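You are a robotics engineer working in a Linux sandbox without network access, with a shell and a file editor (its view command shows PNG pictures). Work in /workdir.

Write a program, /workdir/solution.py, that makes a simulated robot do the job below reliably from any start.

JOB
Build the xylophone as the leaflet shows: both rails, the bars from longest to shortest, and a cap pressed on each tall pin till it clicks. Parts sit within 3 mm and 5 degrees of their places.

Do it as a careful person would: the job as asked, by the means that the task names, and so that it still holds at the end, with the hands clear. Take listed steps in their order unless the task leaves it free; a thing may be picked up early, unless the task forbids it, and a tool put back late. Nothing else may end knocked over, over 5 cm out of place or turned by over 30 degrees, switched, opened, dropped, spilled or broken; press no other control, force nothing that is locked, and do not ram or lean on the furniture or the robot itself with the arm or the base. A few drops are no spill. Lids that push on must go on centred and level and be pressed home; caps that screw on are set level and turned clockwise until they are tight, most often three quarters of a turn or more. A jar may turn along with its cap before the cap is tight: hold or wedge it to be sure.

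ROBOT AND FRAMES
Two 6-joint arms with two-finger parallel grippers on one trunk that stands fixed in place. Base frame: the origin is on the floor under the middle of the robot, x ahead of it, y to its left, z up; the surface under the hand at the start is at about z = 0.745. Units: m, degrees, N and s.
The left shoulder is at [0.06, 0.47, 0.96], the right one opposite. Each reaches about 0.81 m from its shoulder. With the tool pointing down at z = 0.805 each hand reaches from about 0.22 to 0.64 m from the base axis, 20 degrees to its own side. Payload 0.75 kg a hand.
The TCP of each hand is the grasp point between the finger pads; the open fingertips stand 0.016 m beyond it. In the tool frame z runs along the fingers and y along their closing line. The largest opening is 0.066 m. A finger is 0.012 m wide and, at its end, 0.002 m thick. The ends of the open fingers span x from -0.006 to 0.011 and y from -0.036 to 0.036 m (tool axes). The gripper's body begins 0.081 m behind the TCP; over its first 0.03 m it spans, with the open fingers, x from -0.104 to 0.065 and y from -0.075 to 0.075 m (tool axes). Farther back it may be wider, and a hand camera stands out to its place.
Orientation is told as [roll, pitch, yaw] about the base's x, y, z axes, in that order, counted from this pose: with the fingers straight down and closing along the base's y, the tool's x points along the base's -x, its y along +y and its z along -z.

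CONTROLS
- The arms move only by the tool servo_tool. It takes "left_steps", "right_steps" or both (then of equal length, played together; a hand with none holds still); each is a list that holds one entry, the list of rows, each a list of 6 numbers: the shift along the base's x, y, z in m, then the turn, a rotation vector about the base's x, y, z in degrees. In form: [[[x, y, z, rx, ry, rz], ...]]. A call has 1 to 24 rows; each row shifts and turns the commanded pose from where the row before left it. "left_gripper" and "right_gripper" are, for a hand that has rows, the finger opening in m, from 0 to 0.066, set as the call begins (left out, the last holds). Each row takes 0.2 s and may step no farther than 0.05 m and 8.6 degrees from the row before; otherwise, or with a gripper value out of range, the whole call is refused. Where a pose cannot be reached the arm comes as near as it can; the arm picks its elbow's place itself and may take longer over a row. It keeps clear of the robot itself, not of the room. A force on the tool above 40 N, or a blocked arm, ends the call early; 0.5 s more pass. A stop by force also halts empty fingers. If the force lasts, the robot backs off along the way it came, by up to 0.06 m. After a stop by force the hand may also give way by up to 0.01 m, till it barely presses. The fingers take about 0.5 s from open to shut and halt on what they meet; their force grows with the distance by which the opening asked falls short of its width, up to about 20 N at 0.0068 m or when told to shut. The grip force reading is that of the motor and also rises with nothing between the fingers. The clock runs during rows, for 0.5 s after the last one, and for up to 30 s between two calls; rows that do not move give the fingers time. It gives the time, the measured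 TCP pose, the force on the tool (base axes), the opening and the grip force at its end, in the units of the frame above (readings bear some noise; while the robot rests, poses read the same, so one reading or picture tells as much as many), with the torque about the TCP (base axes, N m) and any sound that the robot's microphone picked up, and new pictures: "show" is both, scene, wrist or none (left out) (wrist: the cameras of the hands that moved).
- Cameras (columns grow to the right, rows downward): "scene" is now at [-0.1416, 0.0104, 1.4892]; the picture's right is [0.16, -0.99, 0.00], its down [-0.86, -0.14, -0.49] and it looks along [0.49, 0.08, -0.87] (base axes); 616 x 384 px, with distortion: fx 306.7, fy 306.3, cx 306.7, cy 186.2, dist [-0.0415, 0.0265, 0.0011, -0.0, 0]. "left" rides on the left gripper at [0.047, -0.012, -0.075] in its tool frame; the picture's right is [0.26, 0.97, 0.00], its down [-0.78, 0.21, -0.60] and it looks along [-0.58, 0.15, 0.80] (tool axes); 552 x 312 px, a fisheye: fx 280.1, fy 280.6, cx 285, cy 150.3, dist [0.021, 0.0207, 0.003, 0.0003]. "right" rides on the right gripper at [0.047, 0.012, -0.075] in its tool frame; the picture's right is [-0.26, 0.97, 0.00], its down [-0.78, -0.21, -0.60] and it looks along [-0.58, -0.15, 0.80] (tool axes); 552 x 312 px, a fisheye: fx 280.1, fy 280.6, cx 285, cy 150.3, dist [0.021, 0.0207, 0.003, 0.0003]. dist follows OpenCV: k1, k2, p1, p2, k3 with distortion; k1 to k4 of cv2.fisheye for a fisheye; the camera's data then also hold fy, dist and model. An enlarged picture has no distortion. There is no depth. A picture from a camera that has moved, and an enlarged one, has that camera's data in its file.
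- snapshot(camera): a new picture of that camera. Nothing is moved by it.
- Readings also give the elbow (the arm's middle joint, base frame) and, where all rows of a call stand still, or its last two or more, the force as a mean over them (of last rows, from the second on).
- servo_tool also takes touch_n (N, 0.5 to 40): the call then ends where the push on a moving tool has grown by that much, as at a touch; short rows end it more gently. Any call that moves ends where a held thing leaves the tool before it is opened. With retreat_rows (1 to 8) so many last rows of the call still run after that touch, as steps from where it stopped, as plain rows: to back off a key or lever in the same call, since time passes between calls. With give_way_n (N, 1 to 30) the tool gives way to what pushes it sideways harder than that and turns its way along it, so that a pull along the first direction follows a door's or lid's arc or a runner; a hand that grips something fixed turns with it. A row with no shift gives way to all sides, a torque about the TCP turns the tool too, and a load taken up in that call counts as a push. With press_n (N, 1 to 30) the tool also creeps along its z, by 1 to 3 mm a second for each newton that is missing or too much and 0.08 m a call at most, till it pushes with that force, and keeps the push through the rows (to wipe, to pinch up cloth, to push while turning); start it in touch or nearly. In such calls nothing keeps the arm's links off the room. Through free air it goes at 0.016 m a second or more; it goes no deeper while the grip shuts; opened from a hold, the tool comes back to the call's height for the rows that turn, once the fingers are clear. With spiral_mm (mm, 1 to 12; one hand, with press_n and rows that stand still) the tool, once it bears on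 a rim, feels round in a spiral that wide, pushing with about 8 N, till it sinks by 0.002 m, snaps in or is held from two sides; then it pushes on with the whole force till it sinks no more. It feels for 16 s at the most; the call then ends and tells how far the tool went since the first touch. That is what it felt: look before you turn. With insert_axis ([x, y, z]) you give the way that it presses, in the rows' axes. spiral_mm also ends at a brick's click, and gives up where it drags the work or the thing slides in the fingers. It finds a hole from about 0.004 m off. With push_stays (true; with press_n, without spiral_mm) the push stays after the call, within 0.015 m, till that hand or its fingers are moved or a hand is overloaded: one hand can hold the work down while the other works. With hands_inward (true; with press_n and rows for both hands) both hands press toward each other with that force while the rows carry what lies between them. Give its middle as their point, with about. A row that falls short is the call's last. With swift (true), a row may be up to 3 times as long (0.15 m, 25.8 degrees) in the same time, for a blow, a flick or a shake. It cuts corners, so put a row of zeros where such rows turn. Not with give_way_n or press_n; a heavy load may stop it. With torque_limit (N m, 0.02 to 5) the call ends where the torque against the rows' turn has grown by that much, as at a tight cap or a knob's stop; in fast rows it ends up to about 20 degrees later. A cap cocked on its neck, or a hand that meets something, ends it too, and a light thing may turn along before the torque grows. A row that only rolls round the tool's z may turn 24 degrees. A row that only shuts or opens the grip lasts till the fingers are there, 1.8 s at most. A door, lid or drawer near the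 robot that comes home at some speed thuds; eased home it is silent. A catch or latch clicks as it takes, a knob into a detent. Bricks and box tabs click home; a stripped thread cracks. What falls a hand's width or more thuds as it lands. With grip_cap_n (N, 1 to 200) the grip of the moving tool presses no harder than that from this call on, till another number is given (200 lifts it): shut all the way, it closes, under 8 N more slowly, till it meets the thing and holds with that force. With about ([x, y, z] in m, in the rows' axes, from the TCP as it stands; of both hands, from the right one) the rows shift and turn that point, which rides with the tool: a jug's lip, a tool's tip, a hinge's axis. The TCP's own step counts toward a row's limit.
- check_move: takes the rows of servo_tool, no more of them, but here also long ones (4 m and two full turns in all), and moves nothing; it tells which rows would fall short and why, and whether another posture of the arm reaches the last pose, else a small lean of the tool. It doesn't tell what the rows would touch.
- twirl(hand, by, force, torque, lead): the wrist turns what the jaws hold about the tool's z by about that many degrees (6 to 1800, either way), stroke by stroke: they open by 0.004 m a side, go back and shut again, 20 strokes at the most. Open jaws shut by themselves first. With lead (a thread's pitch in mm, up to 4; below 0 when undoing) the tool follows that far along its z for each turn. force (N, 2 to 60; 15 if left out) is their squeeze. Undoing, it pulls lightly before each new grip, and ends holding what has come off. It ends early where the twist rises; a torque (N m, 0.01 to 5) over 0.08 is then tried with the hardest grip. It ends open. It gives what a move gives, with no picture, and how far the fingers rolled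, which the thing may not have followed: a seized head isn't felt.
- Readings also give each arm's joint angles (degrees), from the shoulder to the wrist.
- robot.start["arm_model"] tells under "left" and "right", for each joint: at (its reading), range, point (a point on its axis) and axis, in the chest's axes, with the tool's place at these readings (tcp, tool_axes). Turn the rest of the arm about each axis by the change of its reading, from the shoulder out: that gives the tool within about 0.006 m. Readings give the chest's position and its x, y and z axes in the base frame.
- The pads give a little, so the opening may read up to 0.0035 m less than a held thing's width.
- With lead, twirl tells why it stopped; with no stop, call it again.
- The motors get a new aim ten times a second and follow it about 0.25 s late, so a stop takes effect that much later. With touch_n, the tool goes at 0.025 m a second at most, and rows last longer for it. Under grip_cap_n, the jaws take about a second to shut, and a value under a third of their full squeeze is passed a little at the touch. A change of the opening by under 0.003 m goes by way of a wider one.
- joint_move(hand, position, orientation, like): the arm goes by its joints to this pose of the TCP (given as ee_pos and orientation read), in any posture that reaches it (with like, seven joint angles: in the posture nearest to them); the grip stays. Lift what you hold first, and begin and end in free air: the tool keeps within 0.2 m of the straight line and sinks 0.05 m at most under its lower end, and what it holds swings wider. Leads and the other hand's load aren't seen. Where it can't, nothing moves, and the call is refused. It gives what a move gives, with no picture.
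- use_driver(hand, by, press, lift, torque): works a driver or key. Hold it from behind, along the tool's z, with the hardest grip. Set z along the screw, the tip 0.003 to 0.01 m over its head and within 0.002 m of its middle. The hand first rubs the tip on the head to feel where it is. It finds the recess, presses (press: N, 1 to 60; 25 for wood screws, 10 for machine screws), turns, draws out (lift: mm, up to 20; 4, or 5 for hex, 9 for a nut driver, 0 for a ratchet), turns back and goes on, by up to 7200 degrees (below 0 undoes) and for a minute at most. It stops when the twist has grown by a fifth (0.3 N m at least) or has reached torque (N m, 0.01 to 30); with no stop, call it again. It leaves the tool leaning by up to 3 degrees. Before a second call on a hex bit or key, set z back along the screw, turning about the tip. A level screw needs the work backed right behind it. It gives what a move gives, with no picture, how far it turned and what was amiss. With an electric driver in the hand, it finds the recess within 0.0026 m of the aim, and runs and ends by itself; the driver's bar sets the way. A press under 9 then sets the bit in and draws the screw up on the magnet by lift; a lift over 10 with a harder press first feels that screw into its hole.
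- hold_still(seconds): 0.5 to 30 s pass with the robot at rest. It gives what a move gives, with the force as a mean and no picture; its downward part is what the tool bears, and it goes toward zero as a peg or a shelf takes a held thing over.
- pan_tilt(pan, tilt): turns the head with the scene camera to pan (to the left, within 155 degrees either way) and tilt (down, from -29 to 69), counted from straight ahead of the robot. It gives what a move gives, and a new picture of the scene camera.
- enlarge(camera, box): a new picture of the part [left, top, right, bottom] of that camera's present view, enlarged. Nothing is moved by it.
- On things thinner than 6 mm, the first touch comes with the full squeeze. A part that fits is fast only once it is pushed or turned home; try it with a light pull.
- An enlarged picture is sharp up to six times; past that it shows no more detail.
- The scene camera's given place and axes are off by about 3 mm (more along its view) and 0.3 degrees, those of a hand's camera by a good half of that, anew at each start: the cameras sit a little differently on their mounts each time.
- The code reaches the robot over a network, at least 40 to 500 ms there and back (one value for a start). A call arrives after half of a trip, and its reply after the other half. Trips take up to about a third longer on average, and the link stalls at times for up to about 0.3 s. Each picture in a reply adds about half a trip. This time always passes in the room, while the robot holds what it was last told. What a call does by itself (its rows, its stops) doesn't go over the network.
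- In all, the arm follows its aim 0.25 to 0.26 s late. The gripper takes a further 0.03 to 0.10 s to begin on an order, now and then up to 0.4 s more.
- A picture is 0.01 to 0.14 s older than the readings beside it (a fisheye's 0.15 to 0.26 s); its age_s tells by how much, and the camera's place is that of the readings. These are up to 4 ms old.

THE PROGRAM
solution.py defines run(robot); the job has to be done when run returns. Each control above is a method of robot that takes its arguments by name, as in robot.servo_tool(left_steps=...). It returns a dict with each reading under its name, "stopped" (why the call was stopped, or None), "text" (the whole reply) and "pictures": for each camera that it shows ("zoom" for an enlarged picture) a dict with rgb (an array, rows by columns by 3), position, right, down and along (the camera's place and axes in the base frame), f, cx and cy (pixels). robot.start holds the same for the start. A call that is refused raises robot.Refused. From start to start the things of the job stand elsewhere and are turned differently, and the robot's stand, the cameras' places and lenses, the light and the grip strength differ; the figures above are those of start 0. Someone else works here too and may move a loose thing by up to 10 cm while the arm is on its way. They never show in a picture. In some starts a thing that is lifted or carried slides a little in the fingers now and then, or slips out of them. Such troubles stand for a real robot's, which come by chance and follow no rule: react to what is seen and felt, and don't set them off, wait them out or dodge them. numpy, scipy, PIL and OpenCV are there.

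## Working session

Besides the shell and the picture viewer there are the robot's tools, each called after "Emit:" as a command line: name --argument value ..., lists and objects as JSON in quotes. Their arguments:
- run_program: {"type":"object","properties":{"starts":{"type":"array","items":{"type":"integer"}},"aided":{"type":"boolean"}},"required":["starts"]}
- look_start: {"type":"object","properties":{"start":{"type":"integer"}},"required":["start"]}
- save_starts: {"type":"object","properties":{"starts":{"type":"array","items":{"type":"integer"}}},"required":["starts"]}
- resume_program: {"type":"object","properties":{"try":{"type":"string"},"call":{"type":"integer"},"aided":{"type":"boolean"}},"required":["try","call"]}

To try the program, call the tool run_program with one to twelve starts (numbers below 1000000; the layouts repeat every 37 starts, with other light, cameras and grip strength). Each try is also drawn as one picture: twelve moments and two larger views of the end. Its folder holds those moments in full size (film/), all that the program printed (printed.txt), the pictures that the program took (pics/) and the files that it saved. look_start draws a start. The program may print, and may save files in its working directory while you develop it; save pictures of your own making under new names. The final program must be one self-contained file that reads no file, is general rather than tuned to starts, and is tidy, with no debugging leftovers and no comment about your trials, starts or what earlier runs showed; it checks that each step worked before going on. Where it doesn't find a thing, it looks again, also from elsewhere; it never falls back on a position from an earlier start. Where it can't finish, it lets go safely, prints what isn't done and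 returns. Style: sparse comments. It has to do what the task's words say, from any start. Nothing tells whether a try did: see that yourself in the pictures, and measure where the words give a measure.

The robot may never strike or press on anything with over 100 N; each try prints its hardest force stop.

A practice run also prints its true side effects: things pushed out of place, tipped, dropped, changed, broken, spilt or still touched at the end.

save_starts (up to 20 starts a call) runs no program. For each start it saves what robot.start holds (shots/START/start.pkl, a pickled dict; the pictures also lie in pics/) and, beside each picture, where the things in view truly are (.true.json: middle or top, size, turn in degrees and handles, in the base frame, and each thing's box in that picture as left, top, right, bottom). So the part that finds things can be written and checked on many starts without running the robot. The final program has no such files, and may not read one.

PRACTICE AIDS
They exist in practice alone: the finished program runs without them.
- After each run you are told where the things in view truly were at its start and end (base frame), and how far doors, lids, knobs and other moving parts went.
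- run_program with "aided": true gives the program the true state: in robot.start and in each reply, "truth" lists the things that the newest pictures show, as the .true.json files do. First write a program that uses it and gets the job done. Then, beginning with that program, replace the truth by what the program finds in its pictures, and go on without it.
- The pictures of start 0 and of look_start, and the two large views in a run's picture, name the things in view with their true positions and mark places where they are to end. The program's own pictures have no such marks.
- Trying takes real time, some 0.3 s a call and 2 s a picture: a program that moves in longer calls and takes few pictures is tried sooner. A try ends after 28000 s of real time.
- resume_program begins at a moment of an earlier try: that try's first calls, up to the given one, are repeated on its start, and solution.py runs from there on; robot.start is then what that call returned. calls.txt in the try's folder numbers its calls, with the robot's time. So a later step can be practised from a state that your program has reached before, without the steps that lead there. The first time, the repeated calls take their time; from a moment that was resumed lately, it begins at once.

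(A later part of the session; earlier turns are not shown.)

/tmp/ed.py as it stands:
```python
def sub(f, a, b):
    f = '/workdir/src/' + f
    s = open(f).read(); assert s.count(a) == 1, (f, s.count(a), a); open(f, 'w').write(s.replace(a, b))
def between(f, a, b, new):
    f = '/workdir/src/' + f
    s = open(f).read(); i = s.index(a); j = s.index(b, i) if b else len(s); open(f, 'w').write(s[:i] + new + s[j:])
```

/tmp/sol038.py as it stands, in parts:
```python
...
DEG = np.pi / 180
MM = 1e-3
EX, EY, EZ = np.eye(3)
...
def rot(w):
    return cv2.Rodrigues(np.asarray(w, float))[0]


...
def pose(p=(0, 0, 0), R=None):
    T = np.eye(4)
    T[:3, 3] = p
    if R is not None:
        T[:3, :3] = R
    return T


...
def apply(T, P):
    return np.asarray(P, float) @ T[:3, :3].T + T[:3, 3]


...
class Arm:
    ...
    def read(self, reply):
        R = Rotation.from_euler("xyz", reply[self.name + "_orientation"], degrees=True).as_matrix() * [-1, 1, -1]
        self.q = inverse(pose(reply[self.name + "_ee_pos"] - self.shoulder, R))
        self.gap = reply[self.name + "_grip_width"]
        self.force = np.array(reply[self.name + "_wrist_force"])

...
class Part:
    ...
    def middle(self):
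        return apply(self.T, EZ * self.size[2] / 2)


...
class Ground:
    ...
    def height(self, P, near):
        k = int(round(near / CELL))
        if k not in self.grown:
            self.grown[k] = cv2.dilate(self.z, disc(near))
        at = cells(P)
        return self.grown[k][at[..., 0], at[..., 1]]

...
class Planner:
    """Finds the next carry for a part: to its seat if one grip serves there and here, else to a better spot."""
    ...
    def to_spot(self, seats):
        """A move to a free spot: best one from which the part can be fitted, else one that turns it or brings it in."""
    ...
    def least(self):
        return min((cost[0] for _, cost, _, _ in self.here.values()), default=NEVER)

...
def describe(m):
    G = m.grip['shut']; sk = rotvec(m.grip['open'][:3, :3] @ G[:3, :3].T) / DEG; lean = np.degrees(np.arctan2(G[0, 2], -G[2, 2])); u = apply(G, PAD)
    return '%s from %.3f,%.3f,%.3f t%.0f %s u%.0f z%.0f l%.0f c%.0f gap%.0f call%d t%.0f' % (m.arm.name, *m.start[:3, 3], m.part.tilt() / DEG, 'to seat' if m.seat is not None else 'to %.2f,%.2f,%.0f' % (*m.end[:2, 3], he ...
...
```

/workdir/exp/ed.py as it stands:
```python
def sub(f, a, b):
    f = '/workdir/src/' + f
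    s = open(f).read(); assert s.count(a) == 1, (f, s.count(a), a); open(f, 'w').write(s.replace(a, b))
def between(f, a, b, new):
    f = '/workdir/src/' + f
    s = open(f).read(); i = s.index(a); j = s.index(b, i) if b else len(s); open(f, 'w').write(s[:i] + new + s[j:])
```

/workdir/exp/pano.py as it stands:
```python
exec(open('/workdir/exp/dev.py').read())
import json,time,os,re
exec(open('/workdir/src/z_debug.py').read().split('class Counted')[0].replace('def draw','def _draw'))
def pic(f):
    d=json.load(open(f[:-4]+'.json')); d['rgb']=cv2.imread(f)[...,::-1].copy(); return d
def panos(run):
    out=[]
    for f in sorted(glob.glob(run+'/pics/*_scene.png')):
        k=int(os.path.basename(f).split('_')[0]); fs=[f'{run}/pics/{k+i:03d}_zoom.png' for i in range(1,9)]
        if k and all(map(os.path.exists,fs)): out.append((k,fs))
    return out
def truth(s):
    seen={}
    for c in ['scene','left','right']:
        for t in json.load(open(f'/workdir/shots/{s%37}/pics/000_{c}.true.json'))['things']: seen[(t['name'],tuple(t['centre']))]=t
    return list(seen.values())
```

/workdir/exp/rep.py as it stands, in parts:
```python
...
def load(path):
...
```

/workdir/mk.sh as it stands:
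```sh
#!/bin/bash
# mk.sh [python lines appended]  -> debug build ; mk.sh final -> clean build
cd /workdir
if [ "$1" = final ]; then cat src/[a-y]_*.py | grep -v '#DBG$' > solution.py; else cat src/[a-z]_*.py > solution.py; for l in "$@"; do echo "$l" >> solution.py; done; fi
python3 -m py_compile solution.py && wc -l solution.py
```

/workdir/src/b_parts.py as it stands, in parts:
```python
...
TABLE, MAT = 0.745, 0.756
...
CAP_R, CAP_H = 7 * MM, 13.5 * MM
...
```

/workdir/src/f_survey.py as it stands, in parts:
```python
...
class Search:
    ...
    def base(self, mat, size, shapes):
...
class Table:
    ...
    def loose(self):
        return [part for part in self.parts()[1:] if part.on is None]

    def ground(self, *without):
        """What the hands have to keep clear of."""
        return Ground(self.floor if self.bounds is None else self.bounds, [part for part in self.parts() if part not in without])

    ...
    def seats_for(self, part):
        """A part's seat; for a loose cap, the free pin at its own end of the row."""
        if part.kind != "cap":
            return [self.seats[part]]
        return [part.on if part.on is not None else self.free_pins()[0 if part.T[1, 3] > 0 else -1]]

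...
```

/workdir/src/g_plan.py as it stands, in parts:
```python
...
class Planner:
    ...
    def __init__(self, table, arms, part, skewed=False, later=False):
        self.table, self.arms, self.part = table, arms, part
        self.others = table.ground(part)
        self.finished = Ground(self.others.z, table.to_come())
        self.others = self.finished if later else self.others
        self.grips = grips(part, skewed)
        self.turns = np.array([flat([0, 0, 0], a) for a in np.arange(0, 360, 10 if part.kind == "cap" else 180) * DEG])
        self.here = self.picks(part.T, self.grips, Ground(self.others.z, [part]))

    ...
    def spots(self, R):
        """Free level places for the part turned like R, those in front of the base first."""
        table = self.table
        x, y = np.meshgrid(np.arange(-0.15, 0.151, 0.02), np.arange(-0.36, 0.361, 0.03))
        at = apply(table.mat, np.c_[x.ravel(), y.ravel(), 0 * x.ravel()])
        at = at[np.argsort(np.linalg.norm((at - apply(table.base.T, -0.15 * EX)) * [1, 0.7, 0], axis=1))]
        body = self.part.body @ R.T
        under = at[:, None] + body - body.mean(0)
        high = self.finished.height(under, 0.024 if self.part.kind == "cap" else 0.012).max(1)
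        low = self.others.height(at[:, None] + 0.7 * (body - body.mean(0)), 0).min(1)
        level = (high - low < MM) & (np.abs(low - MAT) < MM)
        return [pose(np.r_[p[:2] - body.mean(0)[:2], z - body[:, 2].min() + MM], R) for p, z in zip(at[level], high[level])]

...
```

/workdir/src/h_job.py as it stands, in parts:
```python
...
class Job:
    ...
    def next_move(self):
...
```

View /tmp/m.png

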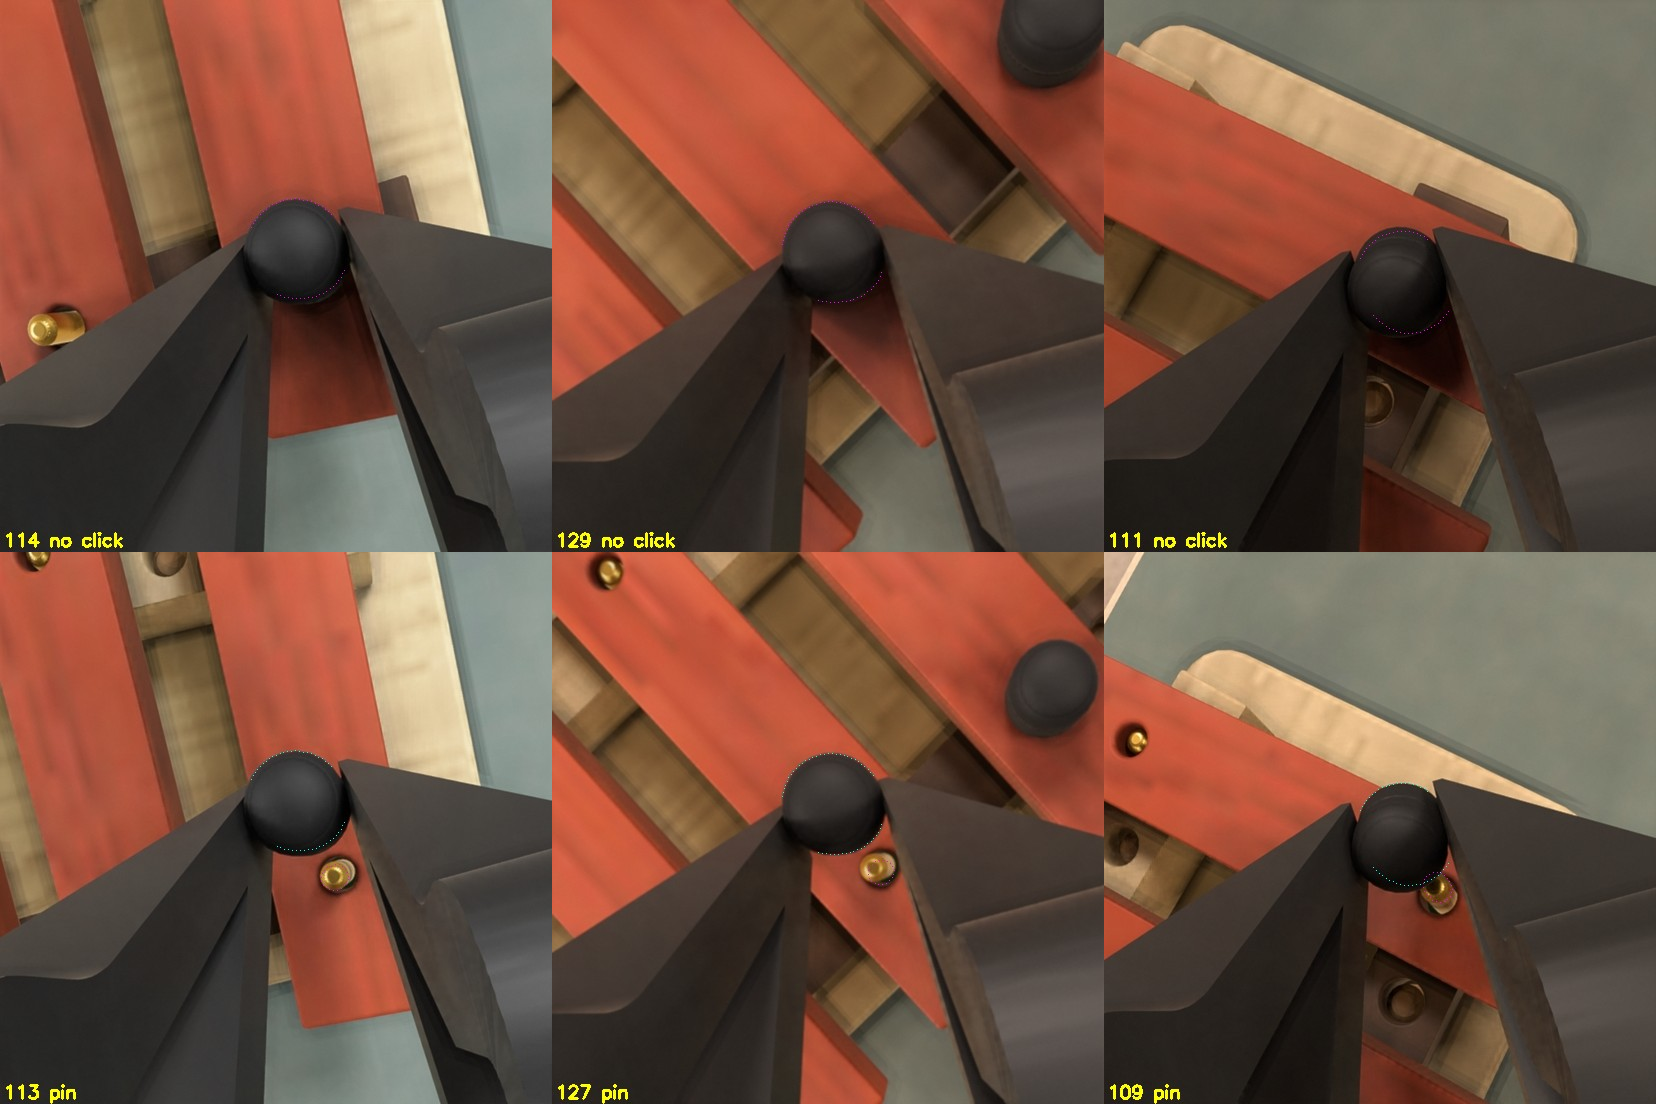

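```bash
cd /workdir; awk '/call502/{p=1} p' runs/038_start189/log.txt | grep -E "MOVE|sight a cap [01]|put down|gripped|TROUBLE|pic .* sight" | cut -c1-130 | head -90; ls runs/038_start189/state* | tail -32 | tr '\n' ' '; cat exp/pl2.py
```

```text
MOVE a cap right from 0.282,0.047,0.745 t0 to 0.41,-0.01,30 u2 z10 l0 c8 gap26 call502 t807
sight a cap 0.76 42 0.56 bla:0.76 [-5.6 0.9 6.5 0.1 90.0 0.0]
  pic 131 sight a cap
MOVE a cap left from 0.288,0.046,0.752 t90 to 0.39,-0.07,-30 u-2 z7 l72 c15 gap26 call508 t824
sight a cap 0.79 48 0.47 bla:0.79 [-0.0 -2.0 -1.7 0.8 -0.0 -0.0]
  pic 132 sight a cap
MOVE a cap right from 0.283,0.049,0.745 t0 to 0.41,-0.01,30 u2 z10 l0 c7 gap30 call514 t843
sight a cap 0.76 42 0.57 bla:0.76 [-5.5 1.9 6.7 0.4 90.0 -0.0]
  pic 133 sight a cap
  gripped 12.70 [0.7 -1.2 0.7 0.4 0.3 0.0]
  put down [0.7 -1.5 1.5 -0.2 -0.1 -0.3]
MOVE a cap right from 0.408,-0.013,0.756 t0 to seat u-2 z10 l30 c0 gap26 call536 t890
sight a cap 0.98 50 0.44 bla:0.98 [-5.0 4.4 6.7 79.1 42.9 0.0]
  pic 134 sight a cap
MOVE a cap left from 0.410,-0.015,0.756 t0 to 0.41,-0.01,0 u-2 z10 l30 c1 gap30 call541 t902
sight a cap 0.94 48 0.46 bla:0.94 [-6.1 -1.9 6.7 -42.0 79.6 0.0]
  pic 135 sight a cap
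  gripped 15.00 [-1.4 -1.7 0.5 0.4 -0.1 0.0]
  put down [-0.0 -0.5 0.3 -0.0 0.1 -0.2]
MOVE a cap right from 0.408,-0.013,0.756 t0 to seat u-2 z10 l30 c0 gap26 call562 t939
sight a cap 0.94 49 0.48 bla:0.94 [-4.3 7.1 6.7 83.7 33.2 0.0]
  pic 136 sight a cap
MOVE a cap left from 0.407,-0.015,0.756 t0 to 0.41,-0.01,0 u-2 z10 l30 c1 gap30 call568 t953
sight a cap 0.96 50 0.48 bla:0.96 [-5.8 -1.1 6.7 -31.6 84.3 0.0]
  pic 137 sight a cap
  gripped 12.70 [-0.3 -0.0 1.0 -0.1 0.2 0.1]
  put down [-0.6 2.9 -1.1 0.5 -0.0 0.5]
MOVE a cap right from 0.408,-0.013,0.756 t0 to seat u-2 z10 l30 c0 gap26 call585 t992
sight a cap 1.00 52 0.43 bla:1.00 [3.5 13.2 6.7 89.0 -13.2 0.0]
  pic 138 sight a cap
MOVE a cap left from 0.402,-0.010,0.756 t0 to 0.41,-0.01,0 u-2 z10 l30 c1 gap30 call591 t1006
sight a cap 0.98 51 0.52 bla:0.98 [-6.3 2.0 6.8 11.4 89.3 0.0]
  pic 139 sight a cap
  gripped 12.90 [-1.8 -1.4 -0.0 0.3 -0.4 0.7]
  put down [0.8 2.9 -1.0 0.5 -0.1 0.0]
MOVE a cap right from 0.408,-0.013,0.756 t0 to seat u-2 z10 l30 c0 gap26 call611 t1047
sight a cap 0.94 49 0.48 bla:0.94 [2.3 7.2 6.7 89.9 -3.2 0.0]
  pic 140 sight a cap
MOVE a cap left from 0.408,-0.011,0.756 t0 to 0.41,-0.01,0 u-2 z10 l30 c1 gap30 call617 t1061
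sight a cap 0.96 50 0.56 bla:0.96 [-6.1 1.0 6.7 0.7 90.0 0.0]
  pic 141 sight a cap
  gripped 12.80 [0.7 -0.6 -0.4 -0.0 0.1 0.1]
  put down [-1.2 -0.8 -1.0 0.2 0.1 -0.3]
MOVE a cap right from 0.408,-0.013,0.756 t0 to seat u-2 z10 l30 c0 gap26 call635 t1100
sight a cap 1.00 51 0.47 bla:1.00 [-2.4 10.8 6.7 89.9 -4.4 0.0]
  pic 142 sight a cap
MOVE a cap left from 0.404,-0.016,0.756 t0 to 0.41,-0.01,0 u-2 z10 l30 c1 gap30 call641 t1114
sight a cap 0.96 50 0.46 bla:0.96 [-6.2 1.4 6.7 3.6 89.9 0.0]
  pic 143 sight a cap
TROUBLE the fingers are stopped on their way down
MOVE a cap right from 0.372,-0.013,0.756 t0 to seat u-2 z10 l30 c0 gap26 call663 t1153
sight a cap 0.98 45 0.35 bla:0.98 [-1.2 0.1 -0.2 0.0 0.0 0.0]
  pic 145 sight a cap
  gripped 12.70 [-1.1 0.6 0.4 -0.1 -0.2 -0.1]
MOVE a cap right from 0.319,-0.218,0.756 t0 to seat u-2 z10 l30 c0 gap26 call689 t1198
sight a cap 1.00 46 0.22 bla:1.00 [-0.1 0.5 -0.2 -0.0 -0.0 0.0]
  pic 150 sight a cap
  gripped 13.00 [0.3 -0.0 0.2 0.2 0.1 0.1]
MOVE a cap right from 0.321,-0.071,0.756 t0 to seat u-2 z10 l30 c0 gap26 call711 t1225
sight a cap 1.00 46 0.24 bla:1.00 [-0.5 0.7 -0.2 0.0 -0.0 0.0]
  pic 154 sight a cap
  gripped 12.90 [-0.9 0.0 0.2 -0.4 0.1 -0.0]
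MOVE a cap right from 0.301,-0.040,0.756 t0 to seat u-2 z10 l30 c0 gap26 call737 t1253
sight a cap 1.00 46 0.26 bla:1.00 [-0.4 0.7 -0.2 0.0 -0.0 0.0]
  pic 159 sight a cap
  gripped 13.00 [-0.2 0.5 0.6 0.0 0.1 -0.0]
MOVE a cap right from 0.404,-0.014,0.756 t0 to seat u-2 z10 l30 c0 gap26 call763 t1282
sight a cap 1.00 50 0.52 bla:1.00 [-0.3 6.8 6.5 89.9 -4.6 0.0]
  pic 163 sight a cap
MOVE a cap right from 0.404,-0.015,0.756 t0 to 0.37,-0.01,110 u-2 z10 l30 c0 gap30 call766 t1285
sight a cap 0.98 52 0.48 bla:0.98 [-0.8 6.8 6.7 89.2 11.9 0.0]
  pic 164 sight a cap
  gripped 12.80 [-1.2 -0.2 0.6 0.1 -0.1 -0.1]
  put down [0.7 -0.3 -0.7 -0.2 -0.1 0.0]
MOVE a cap right from 0.368,-0.013,0.756 t0 to seat u-2 z10 l30 c0 gap26 call781 t1313
sight a cap 0.98 51 0.54 bla:0.98 [-0.8 6.4 6.7 90.0 -1.1 -0.0]
  pic 165 sight a cap
MOVE a cap right from 0.369,-0.014,0.756 t0 to 0.37,-0.01,110 u-2 z10 l30 c0 gap30 call785 t1316
sight a cap 0.94 49 0.47 bla:0.94 [0.2 6.8 6.7 90.0 -1.4 0.0]
  pic 166 sight a cap
  gripped 13.00 [-1.4 -0.9 0.2 0.1 -0.1 0.2]
  put down [-0.6 3.6 -1.1 0.8 0.3 0.3]
MOVE a cap right from 0.368,-0.013,0.756 t0 to seat u-2 z10 l30 c0 gap26 call803 t1344
sight a cap 0.96 49 0.45 bla:0.96 [-1.1 10.4 6.7 90.0 -0.4 -0.0]
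  pic 167 sight a cap
MOVE a cap right from 0.365,-0.015,0.756 t0 to 0.37,-0.01,110 u-2 z10 l30 c0 gap30 call807 t1347
sight a cap 0.96 50 0.53 bla:0.96 [-0.0 6.3 6.7 90.0 -0.1 0.0]
  pic 168 sight a cap
  gripped 12.90 [0.7 0.8 0.2 -0.0 0.0 -0.4]
  put down [0.0 -0.4 0.7 -0.0 0.0 -0.1]
runs/038_start189/state0508.gz runs/038_start189/state0514.gz runs/038_start189/state0536.gz runs/038_start189/state0541.gz runs/038_start189/state0562.gz runs/038_start189/state0568.gz runs/038_start189/state0585.gz runs/038_start189/state0591.gz runs/038_start189/state0611.gz runs/038_start189/state0617.gz runs/038_start189/state0635.gz runs/038_start189/state0641.gz runs/038_start189/state0663.gz runs/038_start189/state0676.gz runs/038_start189/state0689.gz runs/038_start189/state0698.gz runs/038_start189/state0711.gz runs/038_start189/state0723.gz runs/038_start189/state0737.gz runs/038_start189/state0749.gz runs/038_start189/state0763.gz runs/038_start189/state0766.gz runs/038_start189/state0781.gz runs/038_start189/state0785.gz runs/038_start189/state0803.gz runs/038_start189/state0807.gz runs/038_start189/state0823.gz runs/038_start189/state0826.gz runs/038_start189/state0841.gz runs/038_start189/state0844.gz runs/038_start189/state0865.gz runs/038_start189/state0877.gz exec(open('/workdir/exp/rep.py').read())
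RUN={}
for r in sorted(glob.glob('/workdir/runs/02[7-9]*')+glob.glob('/workdir/runs/03*')+glob.glob('/workdir/runs/04*')):
    S=states(r)
    if S and min(S)<20: RUN[int(r.split('start')[1])%37]=S[min(S)]
for s in list(map(int,sys.argv[1:])) or sorted(RUN):
    j=load(RUN[s]); t=j.table; t0=time.time(); o=[]
    j.draw_base_in=lambda: (o.append('PULL'),t.move_base(shifted(t.base.T,-0.02*EX)))
    while t.free_pins() and len(o)<40:
        m=j.next_move()
        if m is None: o.append('NONE'+str([c.T[:3,3]*1000 for c in t.loose()])); break
        p=m.part; j.last=p; j.out=[m.arm]; d=describe(m).split()
        q=m.arm.joints(m.start@m.grip['open'])
        o.append(m.arm.name[0] if m.seat is not None and m.cost<4 and q[2]<144*DEG else p.name+':'+' '.join(d[:1]+d[2:4]+d[5:10]+d[13:])+' q3=%.0f d%.0f'%(q[2]/DEG,1000*from_deck(apply(m.start@m.grip['open'],BODY)).min()))
        if m.seat is None: p.T=m.settled
        else: p.on=m.seat; t.move_base(t.base.T)
    print(s,'%.0fs'%(time.time()-t0),' '.join(o),flush=True)
```

```bash
cd /workdir; cat > /tmp/t189.py <<'E'
exec(open('/workdir/exp/rep.py').read())
j=load('/workdir/runs/038_start189/state0541.gz'); t=j.table; j.searches=0
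cap=min(t.loose(),key=lambda c:np.linalg.norm(c.middle()[:2]-[.408,-.013]))
print(cap.T.round(3), t.base.T[:3,3])
for xy in ([.408,-.013],[.37,-.013],[.37,.1],[.37,.2],[.37,-.15],[.33,0],[.4,.28]):
    o=[]
    for yaw in range(0,360,30):
        R=rot(EZ*yaw*DEG)@rot(EY*np.pi/2); cap.T=pose(np.r_[xy,MAT+CAP_R]-R@(EZ*CAP_H/2),R)
        t0=time.time(); p=Planner(t,j.arms,cap); m=p.to_spot(t.seats_for(cap))
        o.append('%d:%.0f/%s'%(yaw,p.least(),'-' if m is None else '%.0f%s'%(m.cost,m.arm.name[0])))
    print(xy,' '.join(o),'%.1fs'%(time.time()-t0),flush=True)
E
timeout 550 python3 /tmp/t189.py; grep -n "CAP_R\b.*=\|CAP_H.*=" src/b_parts.py
```

```text
[[-0.42 -0.23  0.88  0.4 ]
 [ 0.77  0.42  0.48 -0.02]
 [-0.48  0.88  0.    0.76]
 [ 0.    0.    0.    1.  ]] [ 0.53 -0.02  0.76]
[0.408, -0.013] 0:0/- 30:0/- 60:0/- 90:0/2l 120:0/1l 150:0/1l 180:0/1l 210:0/1r 240:0/1r 270:0/1r 300:0/15r 330:0/- 5.2s
[0.37, -0.013] 0:8/21r 30:8/11l 60:8/10l 90:8/10l 120:1000/- 150:8/- 180:8/10l 210:8/10r 240:8/11r 270:8/10r 300:1000/- 330:8/11r 12.4s
[0.37, 0.1] 0:0/1l 30:0/1l 60:0/1l 90:0/1l 120:0/1l 150:0/1l 180:0/1l 210:0/1l 240:0/1l 270:0/1l 300:0/1l 330:0/1l 10.7s
17:CAP_R, CAP_H = 7 * MM, 13.5 * MM
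```

```bash
cd /workdir; cat > /tmp/t189.py <<'E'
exec(open('/workdir/exp/rep.py').read())
j=load('/workdir/runs/038_start189/state0541.gz'); t=j.table; j.searches=0
cap=min(t.loose(),key=lambda c:np.linalg.norm(c.middle()[:2]-[.408,-.013]))
print([c.middle()[:2] for c in t.loose()])
t.caps=[c for c in t.caps if c is cap or c.on is not None]
G=t.ground(cap)
for xy in eval(sys.argv[1]):
    o=[]
    for yaw in (0,45,90,180,315):
        R=rot(EZ*yaw*DEG)@rot(EY*np.pi/2); cap.T=pose(np.r_[xy,MAT+CAP_R]-R@(EZ*CAP_H/2),R)
        t0=time.time(); p=Planner(t,j.arms,cap); m=p.to_spot(t.seats_for(cap))
        o.append('%d:%.0f/%s'%(yaw,p.least(),'-' if m is None else '%.0f%s'%(m.cost,m.arm.name[0])))
    cl=next((r for r in range(10,150,4) if G.height(np.r_[xy,0],r*MM)>MAT+MM),999)
    print(xy,'clear',cl,' '.join(o),'%.1fs'%(time.time()-t0),flush=True)
E
timeout 550 python3 /tmp/t189.py '[(.39,0),(.37,0),(.35,0),(.33,0),(.31,0)]' > /tmp/o1 & timeout 550 python3 /tmp/t189.py '[(.41,.1),(.39,.1),(.35,.1),(.32,.1),(.39,-.12),(.4,.3)]' > /tmp/o2; wait; cat /tmp/o1 /tmp/o2
```

```text
[array([ 0.32, -0.22]), array([ 0.37, -0.01]), array([ 0.32, -0.07]), array([ 0.3 , -0.04]), array([ 0.41, -0.01])]
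(0.39, 0) clear 58 0:0/- 45:0/4l 90:0/1l 180:0/1l 315:0/1r 12.6s
(0.37, 0) clear 78 0:0/- 45:0/1l 90:0/1l 180:0/1l 315:0/1r 13.0s
(0.35, 0) clear 98 0:0/13r 45:0/1l 90:0/1l 180:0/1l 315:0/1r 14.8s
(0.33, 0) clear 118 0:0/1r 45:0/1l 90:0/1l 180:0/1l 315:0/1r 18.5s
(0.31, 0) clear 126 0:0/1r 45:0/1l 90:0/1l 180:0/1r 315:0/1r 20.1s
[array([ 0.32, -0.22]), array([ 0.37, -0.01]), array([ 0.32, -0.07]), array([ 0.3 , -0.04]), array([ 0.41, -0.01])]
(0.41, 0.1) clear 34 0:0/23l 45:0/- 90:3/11l 180:0/1l 315:0/- 2.1s
(0.39, 0.1) clear 54 0:0/1l 45:0/1l 90:0/1l 180:0/1l 315:0/4l 13.5s
(0.35, 0.1) clear 94 0:0/1l 45:0/1l 90:0/1l 180:0/1l 315:0/1l 12.3s
(0.32, 0.1) clear 122 0:0/1l 45:0/1l 90:0/1l 180:0/1l 315:0/1l 14.0s
(0.39, -0.12) clear 70 0:0/1r 45:0/1r 90:0/1r 180:0/1r 315:0/1r 18.9s
(0.4, 0.3) clear 999 0:0/1l 45:0/1l 90:0/1l 180:0/1l 315:0/1l 24.0s
```

```bash
cd /workdir; grep -n "searches" src/h_job.py | head -3; python3 - <<'E'
exec(open('/workdir/exp/ed.py').read())
sub('g_plan.py','''        self.table, self.arms, self.part = table, arms, part
''','''        self.table, self.arms, self.part, self.skewed = table, arms, part, skewed
''')
sub('g_plan.py','''        at = at[np.argsort(np.linalg.norm((at - apply(table.base.T, -0.15 * EX)) * [1, 0.7, 0], axis=1))]
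''','''        far = np.linalg.norm((at - apply(table.base.T, -0.15 * EX)) * [1, 0.7, 0], axis=1)
        if self.part.kind == "cap" and (self.skewed or R[2, 2] < 0.5):
            # To stand a cap up, a hand needs room all round it, well within its reach.
            cramped = (self.finished.height(at, 0.056) > MAT + MM) | (np.abs(at[:, 1]) < 0.08)
            far += 0.12 * (cramped | (np.linalg.norm(at - self.part.middle(), axis=1) < 0.04))
        at = at[np.argsort(far)]
''')
E
./mk.sh
cat > /tmp/t189b.py <<'E'
exec(open('/workdir/exp/rep.py').read())
for st in (514,541,766):
    j=load('/workdir/runs/038_start189/state%04d.gz'%st); t=j.table; j.searches=0
    for k in range(2):
        t0=time.time(); m=j.next_move(); print(st,describe(m),'%.0fs'%(time.time()-t0),flush=True)
        if m.seat is not None: break
        cap=m.part; j.last=cap; j.out=[m.arm]; mid=apply(m.settled,EZ*CAP_H/2)
        R=rot(EY*np.pi/2); cap.T=pose(mid-R@(EZ*CAP_H/2),R)
E
timeout 500 python3 /tmp/t189b.py
```

```text
358:        self.cleared, self.last, self.pulls, self.searches = set(), None, 0, 0
610:        if len(table.caps) < 8 and table.to_fit() and self.searches < 2:
612:            table.ghosts, self.searches = [], self.searches + 1
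2277 solution.py
514 right from 0.283,0.049,0.745 t0 to 0.39,-0.10,180 u2 z10 l0 c8 gap30 call0 t0 4s
514 right from 0.382,-0.103,0.763 t90 to 0.41,-0.04,-150 u2 z8 l-69 c1 gap26 call0 t0 10s
541 left from 0.410,-0.015,0.756 t0 to 0.39,-0.10,-80 u-2 z10 l30 c2 gap30 call0 t0 4s
541 right from 0.382,-0.103,0.763 t90 to 0.41,-0.04,-150 u2 z8 l-69 c1 gap26 call0 t0 9s
766 right from 0.404,-0.015,0.756 t0 to 0.37,-0.10,130 u-2 z10 l30 c2 gap30 call0 t0 5s
766 right from 0.362,-0.103,0.763 t90 to 0.37,-0.01,-109 u2 z7 l-72 c1 gap26 call0 t0 8s
```

```bash
cd /workdir; ./mk.sh final; cp solution.py /tmp/clean.py; ./mk.sh; python3 -m pyflakes /tmp/clean.py 2>&1 | head; cat > /tmp/lint.py <<'E'
import ast,re,sys
src=open(sys.argv[1]).read(); tree=ast.parse(src)
loads={}
for n in ast.walk(tree):
    if isinstance(n,ast.Name) and isinstance(n.ctx,ast.Load): loads[n.id]=loads.get(n.id,0)+1
    if isinstance(n,ast.Attribute) and isinstance(n.ctx,ast.Load): loads['.'+n.attr]=loads.get('.'+n.attr,0)+1
for n in tree.body:
    if isinstance(n,(ast.FunctionDef,ast.ClassDef)) and n.name not in loads and n.name!='run': print('unused',n.name)
    if isinstance(n,ast.Assign):
        for t in ast.walk(n):
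            if isinstance(t,ast.Name) and isinstance(t.ctx,ast.Store) and t.id not in loads: print('unused const',t.id)
    if isinstance(n,(ast.Import,ast.ImportFrom)):
        for a in n.names:
            if (a.asname or a.name) not in loads: print('unused import',a.name)
    if isinstance(n,ast.ClassDef):
        for m in n.body:
            if isinstance(m,ast.FunctionDef) and '.'+m.name not in loads and m.name!='__init__': print('unused method',n.name,m.name)
for n in ast.walk(tree):
    if isinstance(n,ast.Attribute) and isinstance(n.ctx,ast.Store) and '.'+n.attr not in loads: print('attr never read',n.attr,n.lineno)
    if isinstance(n,ast.FunctionDef):
        L={x.id for x in ast.walk(n) if isinstance(x,ast.Name) and isinstance(x.ctx,ast.Load)}
        for x in ast.walk(n):
            if isinstance(x,ast.Name) and isinstance(x.ctx,ast.Store) and x.id not in L and x.id!='_': print('unused var',n.name,x.id,x.lineno)
        for a in n.args.args:
            if a.arg not in L and a.arg!='self': print('unused arg',n.name,a.arg)
import builtins
defined={x.id for x in ast.walk(tree) if isinstance(x,ast.Name) and isinstance(x.ctx,ast.Store)}|{x.name for x in ast.walk(tree) if isinstance(x,(ast.FunctionDef,ast.ClassDef))}|{x.arg for x in ast.walk(tree) if isinstance(x,ast.arg)}|{(a.asname or a.name) for x in ast.walk(tree) if isinstance(x,(ast.Import,ast.ImportFrom)) for a in x.names}|{x.name for x in ast.walk(tree) if isinstance(x,ast.ExceptHandler)}|set(dir(builtins))
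print('undefined',[k for k in loads if k[0]!='.' and k not in defined])
print('longest line',max(map(len,src.splitlines())), 'over 140:',sum(len(l)>140 for l in src.splitlines()))
E
python3 /tmp/lint.py /tmp/clean.py; grep -n "#" /tmp/clean.py | grep -v "# -----" | cut -c1-170
```

```text
2140 solution.py
2277 solution.py
python3.13: No module named pyflakes
unused var colour_masks lum 401
unused var lead_pose T 482
unused var base rg 934
unused var calibrate f 1898
undefined []
longest line 155 over 140: 9
209:        # Where other bars lie, against which a bar's edge does not show.
662:# The front edge and the top of the deck that carries the arms.
664:# Beyond this a carried part is well over the table.
1196:        # The leaflet leans back behind the mat.
1252:# Tool poses in the part's axes before and after the fingers have squared it up, its width, and the room it needs.
1360:        # Away from their tips the fingers' place is less certain.
1413:            # To stand a cap up, a hand needs room all round it, well within its reach.
1646:        # A finger may hide half of it: it gets a closer look, but the head camera is not believed there again.
1847:                # Up and toward the middle of the reach; next to the robot's body only a long step is accepted.
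2072:            # Once the bars are on, a cap behind the base is out of reach.
```

```bash
cd /workdir; cat src/a_geom.py src/b_parts.py; sed -n 1,60p src/d_arm.py
```

```text
"""Builds the xylophone kit: two rails, eight bars and eight caps."""
from itertools import product

import numpy as np
import cv2
from scipy.optimize import linear_sum_assignment, linprog
from scipy.spatial.transform import Rotation

DEG = np.pi / 180
MM = 1e-3
EX, EY, EZ = np.eye(3)


class Trouble(Exception):
    """A step did not work."""


# ---------------------------------------------------------------- poses

def unit(v):
    return np.asarray(v, float) / (np.linalg.norm(v) + 1e-12)


def rot(w):
    return cv2.Rodrigues(np.asarray(w, float))[0]


def rotvec(R):
    return cv2.Rodrigues(np.ascontiguousarray(R, float))[0].ravel()


def swing(a, b):
    """The least turn that takes the direction a to b."""
    axis = np.cross(a, b)
    if np.linalg.norm(axis) < 1e-6:
        axis = np.cross(a, EX if abs(a[0]) < 0.9 else EY)
    return rot(unit(axis) * np.arctan2(np.linalg.norm(np.cross(a, b)), a @ b))


def pose(p=(0, 0, 0), R=None):
    T = np.eye(4)
    T[:3, 3] = p
    if R is not None:
        T[:3, :3] = R
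    return T


def inv(T):
    return pose(-T[:3, :3].T @ T[:3, 3], T[:3, :3].T)


def apply(T, P):
    return np.asarray(P, float) @ T[:3, :3].T + T[:3, 3]


def spread(poses, P):
    """The points P under each of a stack of poses."""
    return P @ np.swapaxes(poses[:, :3, :3], 1, 2) + poses[:, None, :3, 3]


def nudge(T, d):
    """T shifted by d[:3] and turned by d[3:], both in its own axes."""
    return T @ pose(d[:3], rot(d[3:]))


def offset(A, B):
    D = inv(A) @ B
    return np.r_[D[:3, 3], rotvec(D[:3, :3])]


def shifted(T, d):
    return pose(d) @ T


def turned(T, w, about):
    R = rot(w)
    return pose(about - R @ about, R) @ T


def flat(p, yaw):
    return pose(p, rot(EZ * yaw))


def spans(mm, degrees):
    return np.r_[np.broadcast_to(mm, 3) * MM, np.broadcast_to(degrees, 3) * DEG]


def heading(v):
    return np.arctan2(v[1], v[0])


def wrap(a):
    return (a + np.pi) % (2 * np.pi) - np.pi


# ---------------------------------------------------------------- the kit

TABLE, MAT = 0.745, 0.756
PITCH = 42.05 * MM
PIN_U = (np.arange(8) - 3.5) * PITCH
HOLE_U = 3 * PITCH
RAIL_L, RAIL_W, RAIL_H = 331.6 * MM, 18 * MM, 18 * MM
PAD_TOP = 20 * MM
WOODS = ("maple", "walnut")
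PIN_TOP = {"maple": 31 * MM, "walnut": 40 * MM}
BASE_H, DOWEL_TOP = 18 * MM, 32 * MM
BAR_L = (176 - 7.4 * np.arange(8)) * MM
BAR_W, BAR_H = 26 * MM, 12 * MM
BAR_HOLE = 0.277 * BAR_L
CAP_R, CAP_H = 7 * MM, 13.5 * MM
SLANT = np.arctan2(BAR_HOLE[0] - BAR_HOLE[7], 7 * 42 * MM)


def ring(x, y, z, r, n=16):
    a = np.arange(n) * 2 * np.pi / n
    return np.c_[x + r * np.cos(a), y + r * np.sin(a), np.full(n, z)]


def block(x, y, z0, z1, lx, ly, cuts=2):
    return np.array([[x + a * lx, y + b * ly, z] for a in np.linspace(-0.5, 0.5, cuts)
                     for b in (-0.5, 0.5) for z in (z0, z1)])


def peg(x, y, z0, z1, r, dome):
    return np.vstack([ring(x, y, z0, r), ring(x, y, z1 - dome, r),
                      ring(x, y, z1 - 0.3 * dome, r - 0.3 * dome), ring(x, y, z1, max(r - dome, 0.1 * r))])


def moved(T, shapes):
    return [(kind, apply(T, V)) for kind, V in shapes]


def rail_place(name):
    """A rail's pose on the base (base axes: x to the far side, y to the wide end)."""
    side = 1 if name == "maple" else -1
    return flat([side * BAR_HOLE.mean(), 0, BASE_H], np.pi / 2 - side * SLANT)


def bar_place(i):
    return pose([0, (3.5 - i) * 42 * MM, BASE_H + PAD_TOP])


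def cap_place(i):
    return pose(apply(rail_place("walnut"), [PIN_U[7 - i], 0, PAD_TOP + BAR_H]))


def pin_tip():
    return peg(0, 0, 0, PIN_TOP["walnut"] - PAD_TOP - BAR_H - 0.7 * MM, 2.2 * MM, 1.2 * MM)


def dowel(name, end):
    return apply(rail_place(name), [end * HOLE_U, 0, 0])


def base_outline():
    corners = [(sx * w, sy * 168.8 * MM) for sx in (-1, 1) for sy, w in ((1, 61.9 * MM), (-1, 44.1 * MM))]
    rim = cv2.convexHull(np.vstack([ring(x, y, 0, 10.7 * MM, 32)[:, :2] for x, y in corners]).astype(np.float32))[:, 0]
    mids = [a + (b - a) * t for a, b in zip(rim, np.roll(rim, 1, 0)) if np.linalg.norm(a - b) > 0.05
            for t in np.linspace(0.1, 0.9, 9)]
    rim = np.vstack([rim, mids])
    return np.vstack([np.c_[rim, np.full(len(rim), z)] for z in (1.2 * MM, BASE_H - 0.2 * MM)])


def base_shapes(bare=WOODS):
    pegs = [("dowel", peg(*dowel(n, e), DOWEL_TOP, 4.1 * MM, 1.8 * MM)) for n in bare for e in (-1, 1)]
    return [("wood", base_outline())] + pegs


def felt_shapes(size):
    t = np.linspace(-0.5, 0.5, 31)[:, None]
    sides = [np.c_[t, 0 * t + e] for e in (-0.5, 0.5)] + [np.c_[0 * t + e, t] for e in (-0.5, 0.5)]
    return [("felt", np.pad(np.vstack(sides) * size, ((0, 0), (0, 1))))]


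def rail_shapes(name):
    out = [(name, block(0, 0, 0, RAIL_H, RAIL_L, RAIL_W, 12))]
    out += [("hole", ring(e * HOLE_U, 0, RAIL_H, 4.5 * MM)) for e in (-1, 1)]
    out += [("green", block(u, 0, RAIL_H, PAD_TOP - 0.4 * MM, 21.8 * MM, 13.5 * MM)) for u in PIN_U]
    return out + [("brass", peg(u, 0, PAD_TOP, PIN_TOP[name] - 0.7 * MM, 2.2 * MM, 1.2 * MM)) for u in PIN_U]


def bar_shapes(i):
    holes = [("hole", ring(e * BAR_HOLE[i], 0, z, 3.5 * MM)[::way]) for e in (-1, 1) for z, way in ((BAR_H - 0.2 * MM, 1), (0, -1))]
    return [("red", block(0, 0, 0, BAR_H - 0.25 * MM, BAR_L[i] - 0.4 * MM, BAR_W - 0.5 * MM, 8))] + holes


def cap_shapes():
    profile = np.array([(0, 6.85), (0.4, 7.05), (7.8, 7.05), (10.3, 6.8), (12, 5.6), (13.1, 4.3), (13.5, 2.5)]) * MM
    return [("black", np.vstack([ring(0, 0, z, r, 24) for z, r in profile]))]


# ---------------------------------------------------------------- the arms

BEND = np.arctan2(0.06, 0.3)
UPPER, FORE, HAND = np.hypot(0.06, 0.3), 0.3, 0.1997
LOW = np.array([-100, -60, 17, -160, 12, -174.5]) * DEG
HIGH = np.array([100, 70.3, 160, 160, 124, 174.5]) * DEG
SPARE = np.array([2, 0.8, 4, 3, 4, 2]) * DEG
BAND = np.array([0.25, 0.68, 0.38, 0.12, 0.15, 0.32]) * DEG
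STIFF = np.array([100, 265, 227, 35, 40, 15.0])
PAD = np.array([3.7, 0, 11]) * MM
LENSES = {"wide": [30, 0, 522, 250], "middle": [90, 20, 462, 200], "close": [170, 50, 382, 170]}


def chain(q):
    """Joint axes, points on them and the tool pose, all from the shoulder."""
    A = rot(EZ * q[0]) @ rot(EY * (q[1] + BEND))
    B = A @ rot(EY * (q[2] - BEND))
    C = B @ rot(EZ * q[3])
    R = C @ rot(EY * q[4]) @ rot(EZ * q[5])
    elbow = UPPER * A[:, 2]
    wrist = elbow + FORE * B[:, 2]
    return (np.array([EZ, A[:, 1], A[:, 1], B[:, 2], C[:, 1], R[:, 2]]),
            np.array([0 * EZ, 0 * EZ, elbow, wrist, wrist, wrist]), pose(wrist + HAND * R[:, 2], R))


def forward(q):
    return chain(q)[2]


def inverse(T):
    """Joint angles for a tool pose from the shoulder, or for a stack of them."""
    w = T[..., :3, 3] - HAND * T[..., :3, 2]
    x, y, z = np.moveaxis(w, -1, 0)
    e = np.arccos(np.clip(((w * w).sum(-1) - UPPER ** 2 - FORE ** 2) / (2 * UPPER * FORE), -1, 1))
    bearing = np.arctan2(y, x)
    slope = np.arctan2(np.hypot(x, y), z) - np.arctan2(FORE * np.sin(e), UPPER + FORE * np.cos(e))
    c, s, cb, sb = np.cos(slope + e), np.sin(slope + e), np.cos(bearing), np.sin(bearing)
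    M = np.stack([cb * c, sb * c, -s, -sb, cb, 0 * c, cb * s, sb * s, c], -1).reshape(w.shape + (3,)) @ T[..., :3, :3]
    return np.stack([bearing, slope - BEND, e + BEND, np.arctan2(M[..., 1, 2], M[..., 0, 2]),
                     np.arccos(np.clip(M[..., 2, 2], -1, 1)), np.arctan2(M[..., 2, 1], -M[..., 2, 0])], -1)


def lead_pose(q, lead):
    """The pose to command so that the soft joints come to rest at q."""
    axes, points, T = chain(q)
    upper, fore = points[2] / UPPER, axes[3]
    links = [0 * EZ, 0.9 * upper + 0.5 * fore + 0.1 * axes[5], 0.65 * fore + 0.2 * axes[5],
             0.7 * axes[5], 0.3 * axes[5], 0 * EZ]
    return forward(q + lead + (axes * np.cross(links, EZ)).sum(1) * DEG)


def finger_shapes(gap):
    blade = [(x, y, 15.8) for x in (-1.2, 8.5) for y in (-0.1, 2)]
    blade += [(21.7, 5.1, -45.4), (21.7, 26.3, -45.4), (-25.8, 6.7, -52.4), (-25.8, 22, -52.4)]
    knuckle = [(17.7 + 10.4 * np.cos(a), y, -50.8 + 10.4 * np.sin(a)) for a in np.arange(16) * np.pi / 8 for y in (5.3, 25)]
    root = [(x, y, z) for x, z in ((25, -58), (10, -43), (-25, -52), (8, -80), (-25, -80)) for y in (6, 26)]
    return [("black", (np.array(V) * MM + EY * gap / 2) * [1, side, 1]) for V in (blade, knuckle, root) for side in (1, -1)]
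```

```bash
cd /workdir; sed -n '398,404p;930,938p' /tmp/clean.py; awk 'length>140{print FILENAME":"FNR": "$0}' src/[a-y]_*.py | grep -v DBG
```

```text
def colour_masks(img):
    rg, warm, lum = tints(img)
    return {"red": ramp(rg, 0.17, 0.23), "green": ramp(-rg, 0.09, 0.15),
            "wood": ramp(warm, 0.05, 0.09) * ramp(rg, 0.17, 0.13)}

            sides[end, axis] = np.median(seen[on, axis]) if on.sum() > 8 else side
        return T @ pose([*sides.mean(0), 0]), sides[1] - sides[0]

    def base(self, mat, size, shapes):
        rg, warm, _ = tints(self.above(self.view.img, MAT + BASE_H))
        on_mat = np.zeros(CELLS, np.float32)
        raise_to(on_mat, apply(mat, block(0, 0, 0, 0, *size - 0.015)))
        wood = cv2.morphologyEx(((warm > 0.035) * (on_mat > 0)).astype(np.uint8), cv2.MORPH_CLOSE, disc(4 * MM))
        fits = []
src/f_survey.py:156:             rests = [shifted(resting(part, shifted(at((floors[0] + floors[-1]) / 2), k * across), ground), -k * across) for k in (-2, -1, 0, 1, 2)]
src/f_survey.py:162:             sigma = np.r_[0.01, np.where(upright, (0.5 + 2 * tipped) * MM, 0.01), (1 + 14 * tipped) * DEG, np.where(upright, 0.1, 0.3 * DEG)]
src/f_survey.py:185:                 fit = locate(self.view, self.dropped(T, part, ground), part.shapes, half, np.r_[[6 * MM] * 3, 12 * DEG, 5 * DEG, 5 * DEG], far)
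src/f_survey.py:237:                 bars[column].T, bars[column].sure = found[row][bars[column]].T, worth[row, column] > 0.7 and found[row][bars[column]].T[2, 2] > 0.7
src/f_survey.py:446:             if plainness > (0.95 if len(self.caps) > 7 else 0.68 if whole else 0.88) and all(np.linalg.norm(middle - p) > 0.009 for p in taken):
src/g_plan.py:205:             move.settled = pose([*centre[:2] - R[:2, 2] * part.size[2] / 2, self.others.height(centre, 0) - (part.body @ R.T)[:, 2].min()], R)
src/h_job.py:60:         others = [locate(view, shifted(B, d), shapes, about, spans([6, 6, 3], [0.25, 0.25, 2]), 7 * MM, cover) for d in ring(0, 0, 0, 0.009, 6)]
src/h_job.py:124:             starts = [shifted(nudge(T @ pose(middle), [along * MM, 0, 0, roll * DEG, 0, 0]) @ pose(-middle), up * MM * sight) for up, along, roll in tries]
src/h_job.py:125:             fit = max([fit] + [locate(view, start, part.shapes, middle, spans([8, 8, 4], [12, 4, 6]), 8 * MM) for start in starts], key=Fit.worth)
```

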